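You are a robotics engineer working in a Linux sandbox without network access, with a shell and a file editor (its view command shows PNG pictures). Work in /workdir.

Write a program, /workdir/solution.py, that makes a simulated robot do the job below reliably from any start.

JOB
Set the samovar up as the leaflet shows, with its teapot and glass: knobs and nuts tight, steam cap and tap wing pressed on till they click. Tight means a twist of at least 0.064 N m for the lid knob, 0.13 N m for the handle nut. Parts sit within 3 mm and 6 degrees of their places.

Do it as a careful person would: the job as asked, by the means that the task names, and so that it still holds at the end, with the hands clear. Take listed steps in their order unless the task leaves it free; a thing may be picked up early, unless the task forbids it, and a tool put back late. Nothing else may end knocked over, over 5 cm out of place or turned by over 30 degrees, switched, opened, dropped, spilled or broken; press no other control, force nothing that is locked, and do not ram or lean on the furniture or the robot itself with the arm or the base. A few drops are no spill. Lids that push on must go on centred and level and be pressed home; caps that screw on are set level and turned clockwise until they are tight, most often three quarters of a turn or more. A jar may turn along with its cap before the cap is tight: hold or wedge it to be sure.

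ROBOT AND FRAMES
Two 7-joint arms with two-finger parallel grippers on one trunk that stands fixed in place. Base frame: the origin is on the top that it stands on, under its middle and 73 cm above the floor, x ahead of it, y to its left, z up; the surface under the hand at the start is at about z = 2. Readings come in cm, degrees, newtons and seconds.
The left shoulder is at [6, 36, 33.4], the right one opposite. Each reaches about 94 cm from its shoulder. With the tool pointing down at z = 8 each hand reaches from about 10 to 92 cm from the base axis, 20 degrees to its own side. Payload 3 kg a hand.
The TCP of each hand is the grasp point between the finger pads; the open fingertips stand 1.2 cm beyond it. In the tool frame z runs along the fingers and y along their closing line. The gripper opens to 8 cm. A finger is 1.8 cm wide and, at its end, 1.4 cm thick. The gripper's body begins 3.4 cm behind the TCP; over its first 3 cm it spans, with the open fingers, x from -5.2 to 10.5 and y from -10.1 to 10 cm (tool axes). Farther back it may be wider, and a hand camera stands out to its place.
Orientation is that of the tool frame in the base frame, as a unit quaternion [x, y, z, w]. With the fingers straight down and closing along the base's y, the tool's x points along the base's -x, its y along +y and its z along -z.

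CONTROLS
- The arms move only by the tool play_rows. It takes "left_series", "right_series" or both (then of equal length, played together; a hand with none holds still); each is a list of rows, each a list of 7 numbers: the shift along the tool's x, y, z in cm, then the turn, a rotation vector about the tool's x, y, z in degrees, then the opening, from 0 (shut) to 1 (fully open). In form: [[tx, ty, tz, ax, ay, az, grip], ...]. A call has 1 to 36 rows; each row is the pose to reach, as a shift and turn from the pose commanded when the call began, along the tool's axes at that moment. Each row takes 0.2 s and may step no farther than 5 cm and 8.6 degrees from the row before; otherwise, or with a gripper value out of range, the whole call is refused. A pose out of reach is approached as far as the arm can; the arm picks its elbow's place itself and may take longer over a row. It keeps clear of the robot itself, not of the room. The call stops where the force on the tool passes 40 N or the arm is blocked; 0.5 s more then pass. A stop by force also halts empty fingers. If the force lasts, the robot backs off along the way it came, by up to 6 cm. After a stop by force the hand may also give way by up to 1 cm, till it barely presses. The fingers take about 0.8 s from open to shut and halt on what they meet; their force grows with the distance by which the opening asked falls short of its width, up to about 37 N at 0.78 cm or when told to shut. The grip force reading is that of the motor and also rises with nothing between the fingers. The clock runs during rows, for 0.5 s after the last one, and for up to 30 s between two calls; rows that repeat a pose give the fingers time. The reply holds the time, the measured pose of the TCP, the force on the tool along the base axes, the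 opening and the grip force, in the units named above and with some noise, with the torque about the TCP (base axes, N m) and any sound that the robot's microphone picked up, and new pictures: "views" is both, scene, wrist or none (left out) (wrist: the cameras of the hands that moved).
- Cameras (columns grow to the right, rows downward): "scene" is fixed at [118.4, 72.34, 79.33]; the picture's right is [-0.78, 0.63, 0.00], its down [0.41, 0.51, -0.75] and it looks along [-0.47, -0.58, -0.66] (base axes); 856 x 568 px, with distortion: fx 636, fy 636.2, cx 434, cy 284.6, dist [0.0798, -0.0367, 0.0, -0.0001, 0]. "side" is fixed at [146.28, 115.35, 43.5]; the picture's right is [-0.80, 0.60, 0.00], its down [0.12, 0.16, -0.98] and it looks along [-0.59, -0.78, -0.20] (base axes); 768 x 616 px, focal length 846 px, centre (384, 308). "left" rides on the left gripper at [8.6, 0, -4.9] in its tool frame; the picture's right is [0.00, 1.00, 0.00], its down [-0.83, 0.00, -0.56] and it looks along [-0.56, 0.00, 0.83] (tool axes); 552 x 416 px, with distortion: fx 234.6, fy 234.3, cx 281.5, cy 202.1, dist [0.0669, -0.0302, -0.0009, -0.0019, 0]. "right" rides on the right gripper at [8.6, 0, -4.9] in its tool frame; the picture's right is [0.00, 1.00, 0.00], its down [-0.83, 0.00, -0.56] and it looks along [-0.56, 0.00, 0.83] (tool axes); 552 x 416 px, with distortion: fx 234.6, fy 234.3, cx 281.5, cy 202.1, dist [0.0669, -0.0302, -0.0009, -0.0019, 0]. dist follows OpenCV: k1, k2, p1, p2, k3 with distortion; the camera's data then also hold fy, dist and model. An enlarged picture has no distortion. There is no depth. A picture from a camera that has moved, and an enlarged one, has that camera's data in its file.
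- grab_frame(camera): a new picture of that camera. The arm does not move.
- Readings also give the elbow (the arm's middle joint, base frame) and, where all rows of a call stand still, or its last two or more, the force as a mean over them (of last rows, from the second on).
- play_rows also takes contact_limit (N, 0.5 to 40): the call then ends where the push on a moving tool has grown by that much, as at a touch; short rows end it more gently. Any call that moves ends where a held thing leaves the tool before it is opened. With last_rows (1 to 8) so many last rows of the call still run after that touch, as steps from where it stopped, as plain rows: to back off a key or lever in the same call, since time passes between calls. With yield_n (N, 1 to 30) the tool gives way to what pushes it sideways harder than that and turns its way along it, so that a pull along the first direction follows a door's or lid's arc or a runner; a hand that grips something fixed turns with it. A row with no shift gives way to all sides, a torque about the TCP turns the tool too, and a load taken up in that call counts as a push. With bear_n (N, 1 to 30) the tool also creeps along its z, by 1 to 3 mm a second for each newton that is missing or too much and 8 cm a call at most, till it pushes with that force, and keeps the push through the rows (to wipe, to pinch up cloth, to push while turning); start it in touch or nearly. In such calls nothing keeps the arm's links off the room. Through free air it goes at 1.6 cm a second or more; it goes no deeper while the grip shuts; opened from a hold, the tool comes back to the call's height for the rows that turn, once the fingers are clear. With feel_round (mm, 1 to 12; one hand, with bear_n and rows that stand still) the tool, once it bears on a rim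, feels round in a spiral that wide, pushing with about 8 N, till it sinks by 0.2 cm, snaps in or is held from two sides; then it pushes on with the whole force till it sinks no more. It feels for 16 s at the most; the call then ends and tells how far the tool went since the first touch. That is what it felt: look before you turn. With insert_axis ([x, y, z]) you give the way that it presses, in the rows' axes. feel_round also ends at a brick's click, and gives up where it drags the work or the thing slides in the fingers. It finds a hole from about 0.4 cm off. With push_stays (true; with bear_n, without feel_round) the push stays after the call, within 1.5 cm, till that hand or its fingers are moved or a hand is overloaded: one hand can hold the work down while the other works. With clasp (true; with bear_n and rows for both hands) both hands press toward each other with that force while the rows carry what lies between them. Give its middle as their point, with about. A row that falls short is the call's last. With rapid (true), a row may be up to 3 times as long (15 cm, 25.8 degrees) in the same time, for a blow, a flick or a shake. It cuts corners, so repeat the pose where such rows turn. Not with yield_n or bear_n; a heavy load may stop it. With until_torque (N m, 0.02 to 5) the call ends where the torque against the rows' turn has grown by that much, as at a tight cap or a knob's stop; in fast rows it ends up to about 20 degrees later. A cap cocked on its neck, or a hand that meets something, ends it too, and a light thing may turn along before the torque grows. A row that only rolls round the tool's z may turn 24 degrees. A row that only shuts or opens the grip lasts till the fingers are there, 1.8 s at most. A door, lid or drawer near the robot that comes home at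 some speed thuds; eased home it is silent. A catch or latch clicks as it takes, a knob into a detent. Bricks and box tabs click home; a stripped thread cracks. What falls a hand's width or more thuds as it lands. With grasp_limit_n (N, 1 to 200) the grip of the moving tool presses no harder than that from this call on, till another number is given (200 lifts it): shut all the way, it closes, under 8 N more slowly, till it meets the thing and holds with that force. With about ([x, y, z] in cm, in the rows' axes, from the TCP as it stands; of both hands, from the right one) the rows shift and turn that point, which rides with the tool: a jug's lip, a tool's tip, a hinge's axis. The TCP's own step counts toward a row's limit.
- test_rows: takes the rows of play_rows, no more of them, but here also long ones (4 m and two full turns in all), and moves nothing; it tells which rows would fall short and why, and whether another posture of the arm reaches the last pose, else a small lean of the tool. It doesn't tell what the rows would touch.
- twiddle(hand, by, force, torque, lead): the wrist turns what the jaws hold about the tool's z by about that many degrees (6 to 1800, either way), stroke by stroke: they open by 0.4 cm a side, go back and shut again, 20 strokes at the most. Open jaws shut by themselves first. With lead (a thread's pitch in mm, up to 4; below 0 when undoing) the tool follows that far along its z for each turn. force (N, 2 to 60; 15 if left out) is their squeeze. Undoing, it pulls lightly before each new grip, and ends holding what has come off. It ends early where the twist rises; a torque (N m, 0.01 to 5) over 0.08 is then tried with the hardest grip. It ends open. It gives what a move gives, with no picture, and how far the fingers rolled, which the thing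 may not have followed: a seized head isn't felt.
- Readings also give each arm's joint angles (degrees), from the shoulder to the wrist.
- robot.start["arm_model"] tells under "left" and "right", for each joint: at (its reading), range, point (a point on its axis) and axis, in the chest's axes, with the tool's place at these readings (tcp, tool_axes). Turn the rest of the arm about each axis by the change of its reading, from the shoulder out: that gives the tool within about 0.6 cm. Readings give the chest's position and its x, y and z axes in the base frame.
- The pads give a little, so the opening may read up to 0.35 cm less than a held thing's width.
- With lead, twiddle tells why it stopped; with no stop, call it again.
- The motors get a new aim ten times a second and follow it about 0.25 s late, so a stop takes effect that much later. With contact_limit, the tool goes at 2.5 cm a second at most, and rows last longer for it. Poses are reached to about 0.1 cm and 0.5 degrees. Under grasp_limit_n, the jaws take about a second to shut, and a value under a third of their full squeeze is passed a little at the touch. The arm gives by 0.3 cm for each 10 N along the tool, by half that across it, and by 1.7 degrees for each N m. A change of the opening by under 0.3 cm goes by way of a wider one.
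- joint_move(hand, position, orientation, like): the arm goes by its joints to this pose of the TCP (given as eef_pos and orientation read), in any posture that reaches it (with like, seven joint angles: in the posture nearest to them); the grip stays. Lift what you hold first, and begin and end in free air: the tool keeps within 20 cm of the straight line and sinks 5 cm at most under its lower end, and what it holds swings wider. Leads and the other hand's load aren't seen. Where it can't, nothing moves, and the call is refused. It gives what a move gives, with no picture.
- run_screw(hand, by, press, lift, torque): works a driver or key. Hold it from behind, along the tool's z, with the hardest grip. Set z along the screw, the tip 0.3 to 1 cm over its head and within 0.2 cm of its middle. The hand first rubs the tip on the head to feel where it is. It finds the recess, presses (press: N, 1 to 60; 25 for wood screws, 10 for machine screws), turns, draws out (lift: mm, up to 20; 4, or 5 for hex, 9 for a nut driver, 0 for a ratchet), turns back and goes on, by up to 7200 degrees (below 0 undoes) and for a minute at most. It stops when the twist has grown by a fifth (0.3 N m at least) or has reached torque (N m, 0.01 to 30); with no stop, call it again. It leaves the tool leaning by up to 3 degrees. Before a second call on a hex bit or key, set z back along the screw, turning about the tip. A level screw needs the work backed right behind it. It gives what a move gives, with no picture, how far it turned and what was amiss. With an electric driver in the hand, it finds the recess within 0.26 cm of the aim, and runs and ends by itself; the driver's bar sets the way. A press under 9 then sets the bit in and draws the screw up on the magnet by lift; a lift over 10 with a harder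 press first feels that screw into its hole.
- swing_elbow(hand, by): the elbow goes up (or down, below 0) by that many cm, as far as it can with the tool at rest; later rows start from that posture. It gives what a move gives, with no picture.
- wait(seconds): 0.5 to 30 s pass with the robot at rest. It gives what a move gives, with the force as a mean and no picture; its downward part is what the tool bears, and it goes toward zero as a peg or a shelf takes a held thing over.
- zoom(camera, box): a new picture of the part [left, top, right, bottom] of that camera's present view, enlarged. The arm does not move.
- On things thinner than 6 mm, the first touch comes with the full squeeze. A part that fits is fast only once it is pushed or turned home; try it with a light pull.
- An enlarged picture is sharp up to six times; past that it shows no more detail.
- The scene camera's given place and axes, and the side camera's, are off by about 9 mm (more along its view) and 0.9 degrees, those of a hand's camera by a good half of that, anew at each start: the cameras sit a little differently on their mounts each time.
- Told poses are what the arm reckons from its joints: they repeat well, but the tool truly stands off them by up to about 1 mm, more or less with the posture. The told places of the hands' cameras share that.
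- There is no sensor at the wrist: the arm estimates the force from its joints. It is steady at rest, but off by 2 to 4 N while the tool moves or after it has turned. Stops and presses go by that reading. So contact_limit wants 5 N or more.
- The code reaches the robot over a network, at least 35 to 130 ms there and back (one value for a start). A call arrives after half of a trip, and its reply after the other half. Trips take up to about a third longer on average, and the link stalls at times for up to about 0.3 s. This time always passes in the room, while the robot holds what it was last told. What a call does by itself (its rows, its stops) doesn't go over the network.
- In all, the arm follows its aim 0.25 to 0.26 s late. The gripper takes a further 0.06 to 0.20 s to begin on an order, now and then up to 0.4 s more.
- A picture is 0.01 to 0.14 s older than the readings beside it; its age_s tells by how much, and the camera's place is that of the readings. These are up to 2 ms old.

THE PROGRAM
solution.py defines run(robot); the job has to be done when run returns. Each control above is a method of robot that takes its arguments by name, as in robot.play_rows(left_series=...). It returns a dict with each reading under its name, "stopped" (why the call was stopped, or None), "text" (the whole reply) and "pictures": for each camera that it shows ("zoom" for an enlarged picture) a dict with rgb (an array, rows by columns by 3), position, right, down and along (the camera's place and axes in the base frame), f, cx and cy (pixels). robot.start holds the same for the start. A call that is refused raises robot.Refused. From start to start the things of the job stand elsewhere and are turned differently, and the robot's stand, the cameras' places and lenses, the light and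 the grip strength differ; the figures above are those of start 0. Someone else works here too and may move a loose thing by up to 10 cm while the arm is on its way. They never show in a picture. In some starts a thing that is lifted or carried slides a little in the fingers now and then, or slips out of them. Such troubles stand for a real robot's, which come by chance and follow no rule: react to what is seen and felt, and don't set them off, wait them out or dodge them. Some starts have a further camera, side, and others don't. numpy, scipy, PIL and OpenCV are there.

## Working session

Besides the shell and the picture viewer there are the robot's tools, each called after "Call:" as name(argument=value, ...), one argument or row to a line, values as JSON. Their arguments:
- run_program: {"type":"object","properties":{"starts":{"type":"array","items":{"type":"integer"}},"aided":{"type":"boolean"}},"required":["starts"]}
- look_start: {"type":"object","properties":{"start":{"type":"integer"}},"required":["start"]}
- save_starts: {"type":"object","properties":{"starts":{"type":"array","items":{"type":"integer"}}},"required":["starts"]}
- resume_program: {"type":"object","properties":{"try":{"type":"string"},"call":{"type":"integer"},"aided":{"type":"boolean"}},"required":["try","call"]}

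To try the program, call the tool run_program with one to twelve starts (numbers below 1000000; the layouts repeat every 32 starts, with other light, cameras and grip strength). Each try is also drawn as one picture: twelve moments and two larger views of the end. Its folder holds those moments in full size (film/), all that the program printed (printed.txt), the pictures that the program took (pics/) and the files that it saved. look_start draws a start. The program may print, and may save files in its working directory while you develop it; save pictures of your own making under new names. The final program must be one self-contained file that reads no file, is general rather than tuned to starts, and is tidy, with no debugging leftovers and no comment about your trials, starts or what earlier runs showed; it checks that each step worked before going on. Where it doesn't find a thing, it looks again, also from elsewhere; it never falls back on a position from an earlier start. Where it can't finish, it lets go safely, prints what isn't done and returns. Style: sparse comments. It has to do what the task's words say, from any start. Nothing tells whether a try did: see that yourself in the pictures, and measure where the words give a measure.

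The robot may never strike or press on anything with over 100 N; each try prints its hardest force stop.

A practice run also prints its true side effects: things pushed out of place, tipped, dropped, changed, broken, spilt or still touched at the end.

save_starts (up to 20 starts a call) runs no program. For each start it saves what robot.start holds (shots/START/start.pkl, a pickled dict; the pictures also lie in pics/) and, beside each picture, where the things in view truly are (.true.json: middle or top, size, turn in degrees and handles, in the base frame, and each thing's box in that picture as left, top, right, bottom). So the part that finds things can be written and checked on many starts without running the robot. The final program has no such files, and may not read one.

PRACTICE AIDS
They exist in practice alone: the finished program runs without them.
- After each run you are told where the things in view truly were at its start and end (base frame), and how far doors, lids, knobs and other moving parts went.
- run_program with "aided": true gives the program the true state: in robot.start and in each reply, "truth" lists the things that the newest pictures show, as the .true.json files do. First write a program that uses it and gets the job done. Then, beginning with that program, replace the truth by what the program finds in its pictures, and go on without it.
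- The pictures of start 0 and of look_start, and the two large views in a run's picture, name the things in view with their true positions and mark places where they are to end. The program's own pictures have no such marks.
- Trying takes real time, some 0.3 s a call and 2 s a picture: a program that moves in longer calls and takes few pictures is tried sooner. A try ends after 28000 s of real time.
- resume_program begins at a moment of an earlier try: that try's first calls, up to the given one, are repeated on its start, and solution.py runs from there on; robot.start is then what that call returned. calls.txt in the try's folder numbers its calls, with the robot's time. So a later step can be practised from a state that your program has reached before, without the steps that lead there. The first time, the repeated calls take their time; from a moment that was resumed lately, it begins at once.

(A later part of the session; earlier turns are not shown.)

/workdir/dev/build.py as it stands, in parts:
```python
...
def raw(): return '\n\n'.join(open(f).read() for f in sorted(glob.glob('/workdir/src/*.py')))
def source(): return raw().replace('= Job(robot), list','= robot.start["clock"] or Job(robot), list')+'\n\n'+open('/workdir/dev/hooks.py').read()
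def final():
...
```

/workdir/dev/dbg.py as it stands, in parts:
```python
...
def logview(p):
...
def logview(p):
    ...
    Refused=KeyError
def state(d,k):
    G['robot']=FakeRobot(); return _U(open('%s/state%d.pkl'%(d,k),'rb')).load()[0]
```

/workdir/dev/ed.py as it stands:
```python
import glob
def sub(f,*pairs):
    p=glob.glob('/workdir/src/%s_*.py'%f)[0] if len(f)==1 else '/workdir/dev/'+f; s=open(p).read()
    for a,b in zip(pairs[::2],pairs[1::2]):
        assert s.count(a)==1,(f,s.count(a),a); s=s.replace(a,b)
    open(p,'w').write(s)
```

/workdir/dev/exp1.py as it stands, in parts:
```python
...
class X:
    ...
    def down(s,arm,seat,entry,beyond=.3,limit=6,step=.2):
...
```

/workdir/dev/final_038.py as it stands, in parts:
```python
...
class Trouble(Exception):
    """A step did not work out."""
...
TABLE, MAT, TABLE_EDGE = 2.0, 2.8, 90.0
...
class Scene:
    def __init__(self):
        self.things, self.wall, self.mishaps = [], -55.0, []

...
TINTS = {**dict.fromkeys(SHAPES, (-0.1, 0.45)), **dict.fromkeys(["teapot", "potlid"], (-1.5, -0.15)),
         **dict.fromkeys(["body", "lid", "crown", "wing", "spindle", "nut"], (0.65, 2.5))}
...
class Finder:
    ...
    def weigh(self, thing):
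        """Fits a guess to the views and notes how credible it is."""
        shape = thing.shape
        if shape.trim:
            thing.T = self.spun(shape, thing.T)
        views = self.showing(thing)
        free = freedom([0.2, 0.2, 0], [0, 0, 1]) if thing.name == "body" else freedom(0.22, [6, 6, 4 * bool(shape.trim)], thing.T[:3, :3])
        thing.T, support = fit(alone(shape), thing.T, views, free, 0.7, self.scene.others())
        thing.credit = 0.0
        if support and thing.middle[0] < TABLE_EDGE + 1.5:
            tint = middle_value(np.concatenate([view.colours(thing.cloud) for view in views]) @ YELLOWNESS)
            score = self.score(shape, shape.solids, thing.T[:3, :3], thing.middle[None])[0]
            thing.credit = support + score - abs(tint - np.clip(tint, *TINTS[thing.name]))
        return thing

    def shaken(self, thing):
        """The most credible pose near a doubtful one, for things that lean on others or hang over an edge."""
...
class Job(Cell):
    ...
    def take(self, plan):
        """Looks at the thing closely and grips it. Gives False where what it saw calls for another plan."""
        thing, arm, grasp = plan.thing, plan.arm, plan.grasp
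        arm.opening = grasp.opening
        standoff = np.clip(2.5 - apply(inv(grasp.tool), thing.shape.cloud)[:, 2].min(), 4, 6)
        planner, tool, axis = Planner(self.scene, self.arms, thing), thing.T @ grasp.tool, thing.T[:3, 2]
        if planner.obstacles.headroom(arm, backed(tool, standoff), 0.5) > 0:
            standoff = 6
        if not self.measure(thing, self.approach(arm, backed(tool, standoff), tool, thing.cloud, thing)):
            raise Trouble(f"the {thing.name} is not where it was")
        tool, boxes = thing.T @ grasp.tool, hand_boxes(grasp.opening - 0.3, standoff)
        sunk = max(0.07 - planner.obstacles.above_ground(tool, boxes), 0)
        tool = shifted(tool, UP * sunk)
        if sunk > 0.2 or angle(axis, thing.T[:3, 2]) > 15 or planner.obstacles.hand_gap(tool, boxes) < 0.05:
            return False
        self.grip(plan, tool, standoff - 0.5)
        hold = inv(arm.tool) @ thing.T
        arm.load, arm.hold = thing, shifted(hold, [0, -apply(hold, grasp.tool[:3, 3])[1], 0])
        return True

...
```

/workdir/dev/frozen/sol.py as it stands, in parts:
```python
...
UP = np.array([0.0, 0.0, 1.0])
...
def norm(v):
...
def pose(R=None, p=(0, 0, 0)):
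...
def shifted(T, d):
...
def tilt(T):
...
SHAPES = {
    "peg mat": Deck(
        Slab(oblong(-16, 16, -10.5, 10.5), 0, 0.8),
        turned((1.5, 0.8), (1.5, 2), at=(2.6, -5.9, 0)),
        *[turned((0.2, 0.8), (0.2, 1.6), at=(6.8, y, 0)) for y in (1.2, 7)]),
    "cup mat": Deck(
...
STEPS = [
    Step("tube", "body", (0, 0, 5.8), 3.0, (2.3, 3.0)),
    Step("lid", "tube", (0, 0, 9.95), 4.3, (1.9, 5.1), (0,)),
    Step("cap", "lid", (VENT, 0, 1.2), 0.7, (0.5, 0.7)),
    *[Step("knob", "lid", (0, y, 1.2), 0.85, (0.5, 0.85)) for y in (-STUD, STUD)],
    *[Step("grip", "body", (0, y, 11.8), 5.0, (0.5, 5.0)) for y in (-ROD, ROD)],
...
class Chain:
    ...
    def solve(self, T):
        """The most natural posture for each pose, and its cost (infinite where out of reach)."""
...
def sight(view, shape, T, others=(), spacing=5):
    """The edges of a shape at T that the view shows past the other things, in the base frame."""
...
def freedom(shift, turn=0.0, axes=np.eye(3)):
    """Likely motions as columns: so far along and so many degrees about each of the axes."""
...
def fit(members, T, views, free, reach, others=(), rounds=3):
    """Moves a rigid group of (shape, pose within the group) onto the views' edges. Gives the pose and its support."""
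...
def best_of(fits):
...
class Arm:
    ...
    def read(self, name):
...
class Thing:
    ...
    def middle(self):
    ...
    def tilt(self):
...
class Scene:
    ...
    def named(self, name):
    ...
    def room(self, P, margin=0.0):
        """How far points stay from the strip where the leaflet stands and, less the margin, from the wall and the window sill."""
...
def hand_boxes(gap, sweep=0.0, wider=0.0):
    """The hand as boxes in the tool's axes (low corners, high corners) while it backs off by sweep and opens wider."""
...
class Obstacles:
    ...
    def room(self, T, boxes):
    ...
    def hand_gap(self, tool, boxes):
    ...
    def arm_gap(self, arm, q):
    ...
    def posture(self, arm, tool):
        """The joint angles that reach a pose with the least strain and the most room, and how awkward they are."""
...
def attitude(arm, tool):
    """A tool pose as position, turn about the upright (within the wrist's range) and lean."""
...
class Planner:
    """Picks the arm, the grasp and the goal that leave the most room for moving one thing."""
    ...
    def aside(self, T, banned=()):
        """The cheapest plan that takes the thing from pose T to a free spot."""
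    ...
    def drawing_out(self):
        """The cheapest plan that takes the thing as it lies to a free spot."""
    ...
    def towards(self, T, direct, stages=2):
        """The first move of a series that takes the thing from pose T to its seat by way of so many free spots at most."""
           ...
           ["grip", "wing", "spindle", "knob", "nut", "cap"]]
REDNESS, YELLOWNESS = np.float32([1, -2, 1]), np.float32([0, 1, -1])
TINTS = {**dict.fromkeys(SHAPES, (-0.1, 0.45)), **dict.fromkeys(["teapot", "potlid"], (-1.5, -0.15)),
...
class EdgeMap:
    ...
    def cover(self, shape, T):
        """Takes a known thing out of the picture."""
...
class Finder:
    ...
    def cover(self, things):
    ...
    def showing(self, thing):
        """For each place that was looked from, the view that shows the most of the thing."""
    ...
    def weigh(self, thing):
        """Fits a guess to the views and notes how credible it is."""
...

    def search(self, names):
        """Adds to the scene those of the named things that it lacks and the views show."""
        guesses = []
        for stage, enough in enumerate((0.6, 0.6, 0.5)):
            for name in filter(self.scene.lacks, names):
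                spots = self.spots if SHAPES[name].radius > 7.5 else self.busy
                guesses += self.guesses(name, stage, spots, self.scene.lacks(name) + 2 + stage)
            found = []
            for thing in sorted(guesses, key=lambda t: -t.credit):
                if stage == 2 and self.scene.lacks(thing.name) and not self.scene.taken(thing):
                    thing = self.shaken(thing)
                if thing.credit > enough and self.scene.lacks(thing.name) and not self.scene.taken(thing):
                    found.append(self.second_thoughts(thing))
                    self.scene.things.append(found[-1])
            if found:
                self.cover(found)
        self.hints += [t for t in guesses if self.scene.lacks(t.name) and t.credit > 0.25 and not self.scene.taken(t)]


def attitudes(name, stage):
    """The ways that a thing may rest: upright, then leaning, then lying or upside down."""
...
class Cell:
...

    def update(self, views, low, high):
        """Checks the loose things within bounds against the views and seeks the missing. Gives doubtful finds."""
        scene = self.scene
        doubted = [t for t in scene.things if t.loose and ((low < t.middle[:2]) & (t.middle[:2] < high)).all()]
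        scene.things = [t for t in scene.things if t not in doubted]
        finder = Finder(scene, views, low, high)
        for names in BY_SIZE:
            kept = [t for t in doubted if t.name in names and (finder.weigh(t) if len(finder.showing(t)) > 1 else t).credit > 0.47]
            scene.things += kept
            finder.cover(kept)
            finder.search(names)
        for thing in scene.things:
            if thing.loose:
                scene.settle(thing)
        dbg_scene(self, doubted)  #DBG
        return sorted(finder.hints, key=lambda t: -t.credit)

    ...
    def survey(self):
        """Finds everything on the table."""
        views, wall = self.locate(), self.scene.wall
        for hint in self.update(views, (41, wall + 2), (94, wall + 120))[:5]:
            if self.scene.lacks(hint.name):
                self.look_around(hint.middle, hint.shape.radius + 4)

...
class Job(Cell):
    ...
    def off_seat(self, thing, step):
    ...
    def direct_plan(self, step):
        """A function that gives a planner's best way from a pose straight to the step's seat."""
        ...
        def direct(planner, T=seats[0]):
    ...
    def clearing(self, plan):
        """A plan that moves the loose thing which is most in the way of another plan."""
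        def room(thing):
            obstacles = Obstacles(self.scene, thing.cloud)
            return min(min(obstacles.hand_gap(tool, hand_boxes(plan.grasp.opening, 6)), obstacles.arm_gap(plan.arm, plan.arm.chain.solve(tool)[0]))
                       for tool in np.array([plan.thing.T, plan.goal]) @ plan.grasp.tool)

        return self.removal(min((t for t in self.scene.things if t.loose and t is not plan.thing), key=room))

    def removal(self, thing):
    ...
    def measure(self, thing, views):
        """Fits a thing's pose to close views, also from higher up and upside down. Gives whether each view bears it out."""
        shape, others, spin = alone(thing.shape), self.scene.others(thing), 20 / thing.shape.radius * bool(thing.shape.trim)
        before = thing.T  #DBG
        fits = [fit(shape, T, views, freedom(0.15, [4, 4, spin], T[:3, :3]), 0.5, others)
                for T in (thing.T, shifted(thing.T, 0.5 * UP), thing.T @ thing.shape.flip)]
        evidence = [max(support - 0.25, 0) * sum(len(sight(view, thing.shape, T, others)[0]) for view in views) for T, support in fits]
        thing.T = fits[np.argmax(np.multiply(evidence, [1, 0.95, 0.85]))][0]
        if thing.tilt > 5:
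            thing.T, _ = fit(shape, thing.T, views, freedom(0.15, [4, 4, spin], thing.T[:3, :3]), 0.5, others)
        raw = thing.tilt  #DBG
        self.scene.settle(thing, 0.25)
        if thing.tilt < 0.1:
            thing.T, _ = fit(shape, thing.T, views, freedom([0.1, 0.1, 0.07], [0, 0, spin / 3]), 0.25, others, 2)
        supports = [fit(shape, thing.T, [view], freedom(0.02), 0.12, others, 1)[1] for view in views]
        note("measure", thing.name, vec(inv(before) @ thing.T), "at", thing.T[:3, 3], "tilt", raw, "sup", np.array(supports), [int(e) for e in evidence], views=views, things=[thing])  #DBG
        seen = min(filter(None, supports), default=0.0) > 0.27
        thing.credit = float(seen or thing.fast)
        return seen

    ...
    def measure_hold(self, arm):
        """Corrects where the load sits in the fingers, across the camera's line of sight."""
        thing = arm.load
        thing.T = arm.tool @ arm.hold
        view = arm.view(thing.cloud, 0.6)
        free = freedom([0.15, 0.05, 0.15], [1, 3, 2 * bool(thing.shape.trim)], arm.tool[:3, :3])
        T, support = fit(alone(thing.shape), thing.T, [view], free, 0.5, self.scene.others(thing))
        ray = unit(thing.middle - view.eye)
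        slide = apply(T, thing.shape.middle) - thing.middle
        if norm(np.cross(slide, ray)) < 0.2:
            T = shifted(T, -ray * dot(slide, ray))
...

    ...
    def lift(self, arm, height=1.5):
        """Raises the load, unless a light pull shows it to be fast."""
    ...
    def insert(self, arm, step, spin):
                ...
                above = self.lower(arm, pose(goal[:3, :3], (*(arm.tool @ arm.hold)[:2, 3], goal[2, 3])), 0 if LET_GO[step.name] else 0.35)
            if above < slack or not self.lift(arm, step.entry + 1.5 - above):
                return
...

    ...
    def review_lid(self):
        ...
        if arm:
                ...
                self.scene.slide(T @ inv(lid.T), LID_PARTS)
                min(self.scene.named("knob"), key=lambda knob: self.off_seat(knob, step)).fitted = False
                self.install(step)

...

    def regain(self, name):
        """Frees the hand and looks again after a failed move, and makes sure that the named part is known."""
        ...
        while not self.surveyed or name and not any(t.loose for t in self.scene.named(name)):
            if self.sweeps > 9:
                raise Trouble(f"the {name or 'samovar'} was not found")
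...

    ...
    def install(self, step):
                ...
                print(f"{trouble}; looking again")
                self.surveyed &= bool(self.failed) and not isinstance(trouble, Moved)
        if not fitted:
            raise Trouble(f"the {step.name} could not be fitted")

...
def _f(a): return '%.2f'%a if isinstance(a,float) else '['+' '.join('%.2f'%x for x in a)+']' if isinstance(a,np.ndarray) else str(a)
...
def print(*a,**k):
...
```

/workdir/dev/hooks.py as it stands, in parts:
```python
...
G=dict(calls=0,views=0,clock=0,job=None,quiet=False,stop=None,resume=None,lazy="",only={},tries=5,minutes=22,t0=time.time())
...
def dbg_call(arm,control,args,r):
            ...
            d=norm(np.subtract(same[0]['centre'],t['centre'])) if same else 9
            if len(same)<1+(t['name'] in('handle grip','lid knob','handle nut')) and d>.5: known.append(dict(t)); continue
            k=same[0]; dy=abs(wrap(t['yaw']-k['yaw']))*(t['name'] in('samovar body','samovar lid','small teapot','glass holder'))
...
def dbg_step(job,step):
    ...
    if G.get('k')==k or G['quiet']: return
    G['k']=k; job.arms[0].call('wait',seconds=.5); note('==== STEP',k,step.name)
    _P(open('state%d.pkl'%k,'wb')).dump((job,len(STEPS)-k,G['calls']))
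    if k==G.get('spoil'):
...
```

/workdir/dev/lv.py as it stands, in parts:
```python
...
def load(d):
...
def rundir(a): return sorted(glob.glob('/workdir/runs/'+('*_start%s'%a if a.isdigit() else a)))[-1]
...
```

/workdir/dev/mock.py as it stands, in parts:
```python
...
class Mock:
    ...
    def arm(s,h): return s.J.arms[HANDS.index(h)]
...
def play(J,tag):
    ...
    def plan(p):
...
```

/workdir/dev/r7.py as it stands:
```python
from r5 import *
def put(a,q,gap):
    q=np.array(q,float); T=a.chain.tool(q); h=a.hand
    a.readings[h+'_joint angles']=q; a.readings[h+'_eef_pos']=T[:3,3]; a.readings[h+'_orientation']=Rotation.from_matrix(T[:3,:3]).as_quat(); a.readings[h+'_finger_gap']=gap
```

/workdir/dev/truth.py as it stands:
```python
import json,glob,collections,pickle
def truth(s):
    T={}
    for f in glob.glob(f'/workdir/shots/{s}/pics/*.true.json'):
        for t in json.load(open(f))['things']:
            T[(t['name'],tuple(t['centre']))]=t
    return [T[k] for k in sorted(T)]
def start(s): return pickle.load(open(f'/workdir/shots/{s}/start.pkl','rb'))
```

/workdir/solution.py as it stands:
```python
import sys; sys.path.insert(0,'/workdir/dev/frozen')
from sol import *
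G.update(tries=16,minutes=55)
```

```bash
cd /workdir; W=165 dev/lc 6151 337 356 | grep -v KNOCK; cd dev; python lv.py 6151:97 98 99 100 103 14345:40 c=3 s=.6
```

```text
337|574 measure grip [-0.01 0.09 0.18 0 0 0] at [62.42 -7.07 13.98] tilt 0.15 sup [0.77 0.74] [246, 247, 246] v95,96
337|574 VERIFY grip [0.07 0.18 0]
338|576 ==== STEP 7 nut
338|576 PLAN nut stage [67.00 -20.69 2.80] t0 right cost 3.27 pitch -7 w 1.86 yaw 0 90
342|585 measure nut [0.36 0.06 0.01 0 0 0.01] at [87.68 -37.56 2.01] tilt 2.66 sup [0.33 0.30] [30, 21, 32] v97,98
345|591 took [0.01 0.03 -0.05 -0.24 0.16 -0.21] gap -0.09 f [0.30 -0.30 0.30]
351|602 lower [0.05 0 -0.01 -0.24 0.36 0.17] f [0.20 -0.20 2.40] gap 1.77 False
352|603   ! play_rows [66.95 -20.73 4.24] None  1 (right hand): the force on the tool passed its limit at 40 N (the readings are from after the stop)
353|605 PLAN nut seat right cost 1.11 pitch 0 w 1.86 yaw 90 105
```

View /workdir/v/a.png

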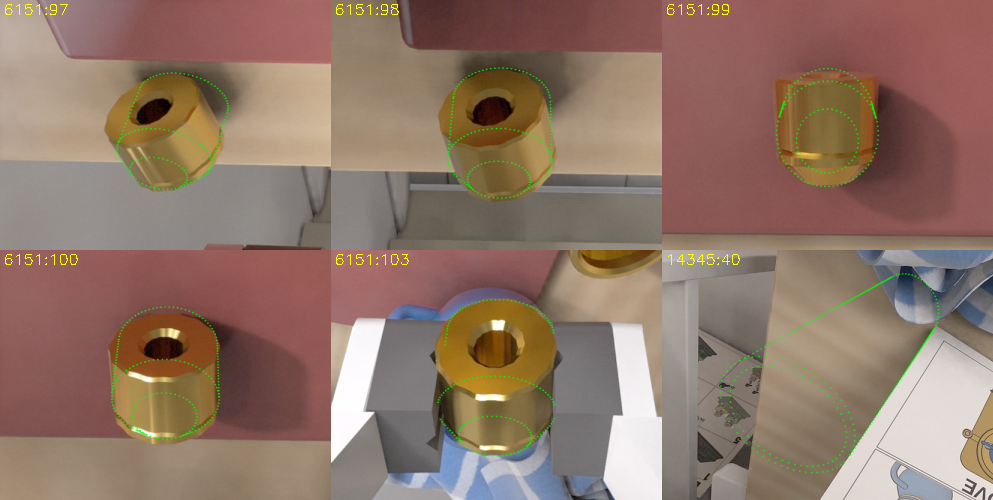

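```bash
cd /workdir/dev; cat > r9.py <<'EOF'
from r7 import *
J=state('/workdir/runs/041_start11265',6); step=STEPS[6]; sc=J.scene; direct=J.direct_plan(step)
t=[t for t in sc.named('grip') if t.loose][0]; loose=[t for t in sc.things if t.loose]
d=lambda p:p and (p.arm.hand,round(p.cost,1),p.grasp.pitch,p.final,p.goal[:3,3].round(0),int(tilt(p.goal)))
for ign in ([],loose):
    P=Planner(sc,J.arms,t,*ign); print('seat',d(direct(P)),'direct',d(direct(P,t.T)),'aside',d(P.aside(t.T)),'tw',d(P.towards(t.T,direct)),'draw',d(P.drawing_out()),np.array(P.spots).round(0).tolist())
p=P.towards(t.T,direct) or P.drawing_out()
for o in loose:
    ob=Obstacles(sc,o.cloud)
    print(o.name,[(round(ob.hand_gap(tool,hand_boxes(p.grasp.opening,6)),1).__float__(),float(ob.arm_gap(p.arm,p.arm.chain.solve(tool)[0]).round(1))) for tool in np.array([t.T,p.goal])@p.grasp.tool],end='; ')
EOF
python r9.py 2>&1 | cut -c1-700 &
python - <<'EOF'
import glob,re,collections,numpy as np
S=collections.defaultdict(list)
for f in glob.glob('/workdir/runs/03[4-9]*/log.txt')+glob.glob('/workdir/runs/04*/log.txt'):
    for l in open(f):
        m=re.search(r' measure (\w+) .* sup \[([^]]*)\]',l)
        if m: S[m[1]].append(np.mean([float(x) for x in m[2].split()]))
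for k,v in S.items(): print(k,len(v),np.percentile(v,[50]).round(2),np.sort([x for x in v if .2<x<.52]).round(2))
EOF
wait
```

```text
tube 59 [0.64] [0.42 0.5 ]
lid 64 [0.56] [0.48 0.5  0.51 0.52]
cap 63 [0.73] []
knob 181 [0.71] [0.27 0.32 0.4  0.41]
grip 128 [0.72] [0.44 0.5  0.52]
nut 137 [0.68] [0.26 0.32 0.34 0.36 0.36 0.44 0.48]
spindle 54 [0.67] [0.52]
wing 65 [0.55] [0.32 0.37 0.5  0.5  0.5  0.5  0.5 ]
crown 50 [0.61] [0.34 0.52]
teapot 62 [0.51] [0.43 0.44 0.44 0.45 0.45 0.46 0.46 0.47 0.47 0.48 0.48 0.48 0.48 0.48
 0.48 0.48 0.48 0.5  0.5  0.5  0.5  0.5  0.5  0.5  0.5  0.5  0.5  0.51
 0.51 0.51 0.51 0.52 0.52 0.52 0.52]
strainer 49 [0.52] [0.42 0.44 0.44 0.44 0.45 0.48 0.48 0.48 0.48 0.49 0.5  0.5  0.5  0.5
 0.5  0.5  0.5  0.5  0.51 0.51 0.52]
potlid 47 [0.66] []
holder 55 [0.56] [0.49 0.5  0.51 0.52]
glass 62 [0.66] [0.24 0.51]
seat ('left', np.float64(1.1), 0, True, array([62.,  5., 14.]), 0) direct None aside None tw None draw None [[66.0, -30.0, 3.0], [48.0, -20.0, 2.0], [55.0, -28.0, 3.0], [47.0, -34.0, 2.0]]
seat ('left', np.float64(1.1), 0, True, array([62.,  5., 14.]), 0) direct None aside None tw None draw ('left', np.float64(20.0), 56, False, array([ 48., -20.,   2.]), 0) [[66.0, -30.0, 3.0], [48.0, -20.0, 2.0], [55.0, -28.0, 3.0], [47.0, -34.0, 2.0]]
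teapot [(5.0, -0.0), (3.5, -3.7)]; potlid [(5.0, -0.0), (3.5, -3.7)]; strainer [(5.0, -0.0), (3.5, -3.7)]; glass [(5.0, -0.0), (3.5, -3.7)]; holder [(5.0, -0.0), (3.5, -3.7)]; crown [(5.0, -0.0), (3.5, -3.7)]; grip [(0.7, -0.0), (3.5, -3.7)]; nut [(5.0, -0.0), (3.5, -3.7)]; nut [(5.0, -0.0), (3.5, -3.7)]; spindle [(5.0, -0.0), (3.5, -3.7)]; wing [(0.0, -0.0), (3.5, -3.7)]; 
```

```bash
cd /workdir/dev; python - <<'EOF'
from ed import sub
sub('k','''        def room(thing):
            obstacles = Obstacles(self.scene, thing.cloud)
            return min(min(obstacles.hand_gap(tool, hand_boxes(plan.grasp.opening, 6)), obstacles.arm_gap(plan.arm, plan.arm.chain.solve(tool)[0]))
                       for tool in np.array([plan.thing.T, plan.goal]) @ plan.grasp.tool)

        return self.removal(min((t for t in self.scene.things if t.loose and t is not plan.thing), key=room))
''','''        loose, boxes = [t for t in self.scene.things if t.loose], hand_boxes(plan.grasp.opening, 6)
        ends = [(tool, self.scene.obstacles(*loose).posture(plan.arm, tool)[0]) for tool in np.array([plan.thing.T, plan.goal]) @ plan.grasp.tool]

        def nearness(thing):
            obstacles = Obstacles(self.scene, thing.cloud)
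            return np.exp([(-3 * obstacles.hand_gap(tool, boxes), 1.5 - 3 * obstacles.arm_gap(plan.arm, q)) for tool, q in ends]).sum()

        return self.removal(max((t for t in loose if t is not plan.thing), key=nearness))
''',
'''also from higher up and upside down. Gives''','''also from higher up and in other attitudes. Gives''',
'''        fits = [fit(shape, T, views, freedom(0.15, [4, 4, spin], T[:3, :3]), 0.5, others)
                for T in (thing.T, shifted(thing.T, 0.5 * UP), thing.T @ thing.shape.flip)]
        evidence = [max(support - 0.25, 0) * sum(len(sight(view, thing.shape, T, others)[0]) for view in views) for T, support in fits]
        thing.T = fits[np.argmax(np.multiply(evidence, [1, 0.95, 0.85]))][0]
        if thing.tilt > 5:
            thing.T, _ = fit(shape, thing.T, views, freedom(0.15, [4, 4, spin], thing.T[:3, :3]), 0.5, others)
''','''
        def tried(T, weight=0.85):
            T, support = fit(shape, T, views, freedom(0.15, [4, 4, spin], T[:3, :3]), 0.5, others)
            return T, weight * max(support - 0.25, 0) * sum(len(sight(view, thing.shape, T, others)[0]) for view in views), support

        fits = [tried(thing.T, 1), tried(shifted(thing.T, 0.5 * UP), 0.95), tried(thing.T @ thing.shape.flip)]
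        if best_of(fits)[2] < 0.5 and thing.shape.radius < 3:
            fits += [tried(pose(R, thing.middle - R @ thing.shape.middle)) for stage in (0, 2) for R in attitudes(thing.name, stage)]
        evidence = [f[1] for f in fits[:3] + [best_of(fits)]]  #DBG
        thing.T = best_of(fits)[0]
        if thing.tilt > 5:
            thing.T = tried(thing.T)[0]
''',
'''            if above < slack or not self.lift(''','''            thing.T = arm.tool @ arm.hold
            if above < slack and self.off_seat(thing, step) < 0.7 or not self.lift(''',
'''    def regain(self, name):''','''    def regain(self, name, last_sweep):''',
'''            if self.sweeps > 9:''','''            if self.sweeps >= last_sweep:''',
'''        fitted = False
''','''        fitted, setbacks, last_sweep = False, 0, self.sweeps + 10
''','''step.name)
                dbg_step''','''step.name, last_sweep)
                dbg_step''',
'''                self.surveyed &= bool(self.failed) and not isinstance(trouble, Moved)
''','''                setbacks += 1
                self.surveyed &= bool(self.failed and setbacks % 4) and not isinstance(trouble, Moved)
''')
sub('j','''        doubted = [t for t in scene.things if t.loose and ((low < t.middle[:2]) & (t.middle[:2] < high)).all()]
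''','''        doubted = [t for t in scene.things if t.loose and (everything or ((low < t.middle[:2]) & (t.middle[:2] < high)).all())]
''','def update(self, views, low, high):','def update(self, views, low, high, everything=False):',
'''            kept = [t for t in doubted if t.name in names and (finder.weigh(t) if len(finder.showing(t)) > 1 else t).credit > 0.47]
            scene.things += kept
            finder.cover(kept)
            finder.search(names)
''','''            likely = [t for t in doubted if t.name in names and (finder.weigh(t) if len(finder.showing(t)) > 1 else t).credit > 0.47]
            kept = [t for t in likely if t.credit > SURE or t.aboard]
            scene.things += kept
            finder.cover(kept)
            finder.search(names, [t for t in likely if t not in kept])
''','(94, wall + 120))[:5]','(94, wall + 120), True)[:5]')
sub('i','''    def search(self, names):''','''    def search(self, names, guesses):''','''        guesses = []
        for stage, enough in enumerate((0.6, 0.6, 0.5)):''','''        for stage, enough in enumerate((SURE, SURE, 0.5)):''',
'''REDNESS, YELLOWNESS =''','''# A find with less credit than this has to beat all other guesses, in every attitude.
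SURE = 0.78
REDNESS, YELLOWNESS =''')
s=open('hooks.py').read()
s=s.replace("            if len(same)<1+","            if same and d>8 and t['name'] in('handle grip','lid knob','handle nut') or len(same)<1+")
open('hooks.py','w').write(s)
EOF
grep -n "def logview" -A6 dbg.py | cut -c1-250; python - <<'EOF'
from dbg import *
print({n:round(float(s.radius),1) for n,s in SHAPES.items()})
EOF
cat > r10.py <<'EOF'
from mock import *
J=state('/workdir/runs/041_start11265',6); STEPS[:6]=[]; play(J,'11265')
EOF
cat > r11.py <<'EOF'
from lv import *
import re,dbg
G['quiet']=True
for a in sys.argv[1:]:
    d=rundir(a); V=load(d); J=state(d,0); c=int([l for l in open(d+'/log.txt') if 'SCENE' in l][0].split('|')[0])
    views=[logview(v) for v in V.values() if v['call']<=c]; old=J.scene.things[3:]; J.scene.things=J.scene.things[:3]; t0=time.process_time()
    J.update(views,(41,J.scene.wall+2),(94,J.scene.wall+120),True); out=[]
    for t in J.scene.things[3:]:
        o=min((o for o in old if o.name==t.name),key=lambda o:norm(o.middle-t.middle),default=None)
        if not o or norm(o.middle-t.middle)>.3 or abs(o.tilt-t.tilt)>8 or t.credit<.78: out.append('%s %d %s t%d <- %s'%(t.name,100*t.credit,t.middle.round(0),t.tilt,o and '%d t%d d%.1f'%(100*o.credit,o.tilt,norm(o.middle-t.middle))))
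    print(a,'%ds'%(time.process_time()-t0),len(old),len(J.scene.things)-3,out,flush=True)
EOF
(python r10.py | cut -c1-600 & python r11.py 14345 6151 11265 16402 | cut -c1-400; wait) 2>&1
```

```text
23:def logview(p):
24-    v=View(p,p['camera']); v.fingers=[(FINGER,f) for f in p['fingers']]; v.things=[(SHAPES[n],T) for n,T in p['things']]; v.tag=p['tag']+' '+' '.join(n for n,T in p['things']); return v
25-def loadlog(run): return pickle.load(open(glob.glob('/workdir/runs/%03d_*/log.pkl'%int(run))[0],'rb'))
26-_lv=logview
27:def logview(p):
28-    if 'png' in p: p=dict(p,rgb=cv2.imdecode(p['png'],1))
29-    return _lv(p)
30-def survey(s): return pickle.load(open([f for f in sorted(glob.glob('/workdir/runs/*_start%d/log.pkl'%s)) if 14<=int(f.split('/')[-2][:3])<=18][-1],'rb'))
31-def bgr(v,g=.8): return (255*(v.rgb[...,::-1]/255.)**g).astype(np.uint8)
32-SV=[2,3,4,7,9,10,15,16,22,24,27,29]
33-def sweep_views(s,tags=('sweep',)): return [logview(p) for p in survey(s) if p['tag'] in tags]
{'peg mat': 19.2, 'cup mat': 19.2, 'body': 21.1, 'tube': 7.7, 'lid': 6.0, 'cap': 1.1, 'knob': 1.4, 'grip': 2.2, 'nut': 1.3, 'spindle': 2.1, 'wing': 2.2, 'crown': 3.5, 'teapot': 6.8, 'strainer': 3.4, 'potlid': 2.7, 'holder': 4.2, 'glass': 4.2}
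11265 72s sim 555 calls 275 jm 37: wing(0>0) l1 p0 9s; body(0>0) l9 p-30 32s; LOOK[-4. -1.  3.] 
14345 126s 17 17 ['teapot 74 [61. 39.  6.] t0 <- 88 t0 d0.1', 'lid 72 [ 53. -24.   4.] t8 <- 87 t8 d0.0', 'tube 67 [ 72. -44.   4.] t87 <- 70 t8 d104.9', 'holder 77 [85. 29.  5.] t0 <- 89 t0 d0.2', 'crown 72 [49.  6.  4.] t0 <- 84 t0 d0.1', 'strainer 72 [51. 19.  4.] t0 <- 81 t0 d0.2', 'knob 78 [64. -9.  3.] t0 <- 101 t0 d0.3', 'grip 77 [ 85. -15.   5.] t0 <- 112 t0 d0.0', 'spindle 72 [48. 36.  4.
6151 130s 17 17 ['teapot 69 [56. 36.  6.] t0 <- 81 t0 d0.0', 'lid 67 [ 53. -18.   4.] t5 <- 84 t5 d0.2', 'holder 71 [85. 10.  4.] t0 <- 80 t0 d0.1', 'crown 70 [53. 24.  5.] t17 <- 77 t17 d0.0', 'potlid 70 [77. 15.  4.] t0 <- 99 t0 d0.1', 'strainer 67 [68. 47.  4.] t0 <- 80 t0 d0.1', 'nut 75 [ 75. -47.   3.] t0 <- 76 t0 d0.1', 'spindle 73 [80. 43.  4.] t0 <- 90 t0 d0.1', 'wing 70 [83. -4.  4.] t0 <
11265 119s 17 17 ['lid 75 [ 59. -25.   4.] t0 <- 93 t0 d0.0', 'teapot 58 [54. 27.  6.] t0 <- 75 t0 d0.1', 'glass 74 [74. 25.  6.] t0 <- 88 t0 d0.2', 'crown 70 [57. 15.  5.] t17 <- 77 t16 d0.1', 'strainer 71 [65. 22.  5.] t0 <- 88 t0 d0.0', 'holder 67 [82. 29.  5.] t0 <- 80 t0 d0.1', 'potlid 65 [77. 44.  4.] t0 <- 96 t0 d0.2', 'knob 75 [51. -4.  3.] t0 <- 91 t0 d0.1', 'cap 58 [ 86. -12.   3.] t0 <-
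16402 175s 17 15 ['lid 66 [ 61. -21.   4.] t0 <- 93 t0 d0.2', 'teapot 60 [59. 40.  6.] t0 <- 83 t0 d0.2', 'tube 59 [ 65. -34.  10.] t0 <- 73 t0 d0.2', 'crown 66 [62. 27.  5.] t0 <- 78 t0 d0.1', 'glass 67 [74. 22.  6.] t0 <- 91 t0 d0.1', 'strainer 64 [49. 23.  4.] t0 <- 82 t0 d0.3', 'potlid 64 [71. 48.  4.] t0 <- 102 t0 d0.3', 'holder 61 [83. 31.  5.] t0 <- 76 t0 d0.2', 'grip 71 [ 47. -20.   4.] t0
```

```bash
cd /workdir/dev; sed -i "s/views=\[logview(v) for v in V.values()/views=[logview(dict(v,camera=v['tool']@J.arms[HANDS.index(v['hand'])].mount)) for v in V.values()/" r11.py
cat > r12.py <<'EOF'
from lv import *
import dbg
dbg.note=lambda *a,**k:print(*[_f(x) for x in a])
from dbg import _f
d=rundir('6151'); V=load(d); J=state(d,7)
for ids in((97,98),(99,100)):
    t=min(J.scene.named('nut'),key=lambda t:-t.T[0,3]) if ids[0]==97 else t
    t.T=min((T for n,T in V[ids[0]]['scene'] if n=='nut'),key=lambda T:norm(T[:3,3]-V[ids[1]]['tool'][:3,3])); t0=time.time()
    print(J.measure(t,[logview(V[i]) for i in ids]),t.tilt,t.T[:3,2],time.time()-t0)
EOF
(python r12.py | cut -c1-200; python r11.py 6151 | cut -c1-400) 2>&1 & python r11.py 14345 16402 2>&1| cut -c1-400; wait
```

```text
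measure nut [-0.61 -0.11 0.93 -15.98 83.09 1.36] at [86.70 -37.72 2.93] tilt 84.61 sup [0.67 0.67] [31, 21, 16, 213]
True 84.60680712220433 [0.975 0.202 0.094] 1.3171706199645996
measure nut [-1.00 -0.02 0.92 -66.10 64.96 -70.85] at [67.01 -21.63 3.72] tilt 85.08 sup [0.52 0.58] [66, 69, 41, 191]
True 85.08123807363106 [-0.019  0.996  0.086] 1.2491157054901123
6151 19s 17 17 ['crown 77 [53. 24.  5.] t17 <- 77 t17 d0.0', 'nut 73 [ 75. -47.   3.] t0 <- 76 t0 d0.0', 'nut 67 [ 87. -38.   3.] t0 <- 64 t0 d0.0']
14345 21s 17 17 ['tube 73 [ 72. -44.   4.] t88 <- 70 t8 d105.0']
16402 79s 17 17 ['tube 72 [ 66. -34.  10.] t0 <- 73 t0 d0.0', 'crown 77 [62. 27.  5.] t0 <- 78 t0 d0.0', 'spindle 77 [86. 18.  4.] t0 <- 79 t0 d0.0', 'wing 75 [84.  4.  4.] t0 <- 72 t0 d0.0', 'knob 75 [ 60. -30.   4.] t0 <- 80 t0 d0.0', 'nut 70 [88.  9.  3.] t0 <- 71 t0 d0.0', 'knob 66 [ 74. -33.   4.] t0 <- 69 t0 d0.0']
```

```bash
cd /workdir/dev; python - <<'EOF'
from ed import sub
sub('g','self.things, self.wall, self.mishaps = [], -55.0, []','self.things, self.wall, self.mishaps, self.refuted = [], -55.0, [], []')
sub('i','''        if support and thing.middle[0] < TABLE_EDGE + 1.5:
''','''        if support and thing.middle[0] < TABLE_EDGE + 1.5 and self.scene.room(np.r_[thing.middle[:2], TABLE], -15) > 0:
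''','''            thing.credit = support + score - abs(tint - np.clip(tint, *TINTS[thing.name]))
''','''            credit = support + score - abs(tint - np.clip(tint, *TINTS[thing.name]))
            doubts = sum(name == thing.name and norm(place - thing.middle) < shape.radius + 1 for name, place in self.scene.refuted)
            thing.credit = min(credit, 0.5 + (credit - 0.5) * 0.6 ** doubts)
''')
sub('k','''            raise Trouble(f"the {thing.name} is not where it was")
''','''            self.scene.refuted.append((thing.name, thing.middle))
            raise Trouble(f"the {thing.name} is not where it was")
''')
sub('dbg.py',"def state(d,k):","Scene.refuted=[]\ndef state(d,k):")
EOF
(python r11.py 14345 | cut -c1-300; python mock.py 9 | cut -c1-300) 2>&1 & (python mock.py 1 16 | cut -c1-400) 2>&1; wait
python build.py final; cd ..; python -m pyflakes solution.py 2>&1 | head; python -m py_compile solution.py; awk 'length>150' solution.py | cut -c1-60; diff dev/final_038.py solution.py | grep -c '^>'
```

```text
14345 20s 17 17 ['tube 73 [ 72. -44.   4.] t88 <- 70 t8 d105.0']
9 56s sim 782 calls 402 jm 44: tube(90>180) r5 p-52; cap r9 p-30; grip r3 p-6 9s {'cap:lag': 0.49}
1 93s sim 856 calls 442 jm 58: knob(0>0) r9 p-7; route fault 0.1; wing(0>0) l1 p0 8s; body(0>0) l9 p-30 33s; LOOK[-4. -1.  3.] {'knob:lag': 0.11}
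16 65s sim 804 calls 429 jm 58: nut(88>18) r15 p75; holder(18>0) l7 p-30 11s 
python3.13: No module named pyflakes
        heights = self.ground(spots[:, None] + (thing.shape.
94
```

```bash
cd /workdir; cp solution.py dev/final_042.py; python -c "
print([32*(625+37*i)+l for i,l in enumerate([1,9,7,0,3,4,8,10,14,17,26,31])])"; grep -n "DBG\|note(\|dbg_\|G\[" solution.py | head
```

```text
[20001, 21193, 22375, 23552, 24739, 25924, 27112, 28298, 29486, 30673, 31866, 33055]
1792:        lever, ring = self.body.T[:3, :3] @ [RING[0] - 1.5, RING[1], 0], apply(self.body.T, [*RING, 0])
```

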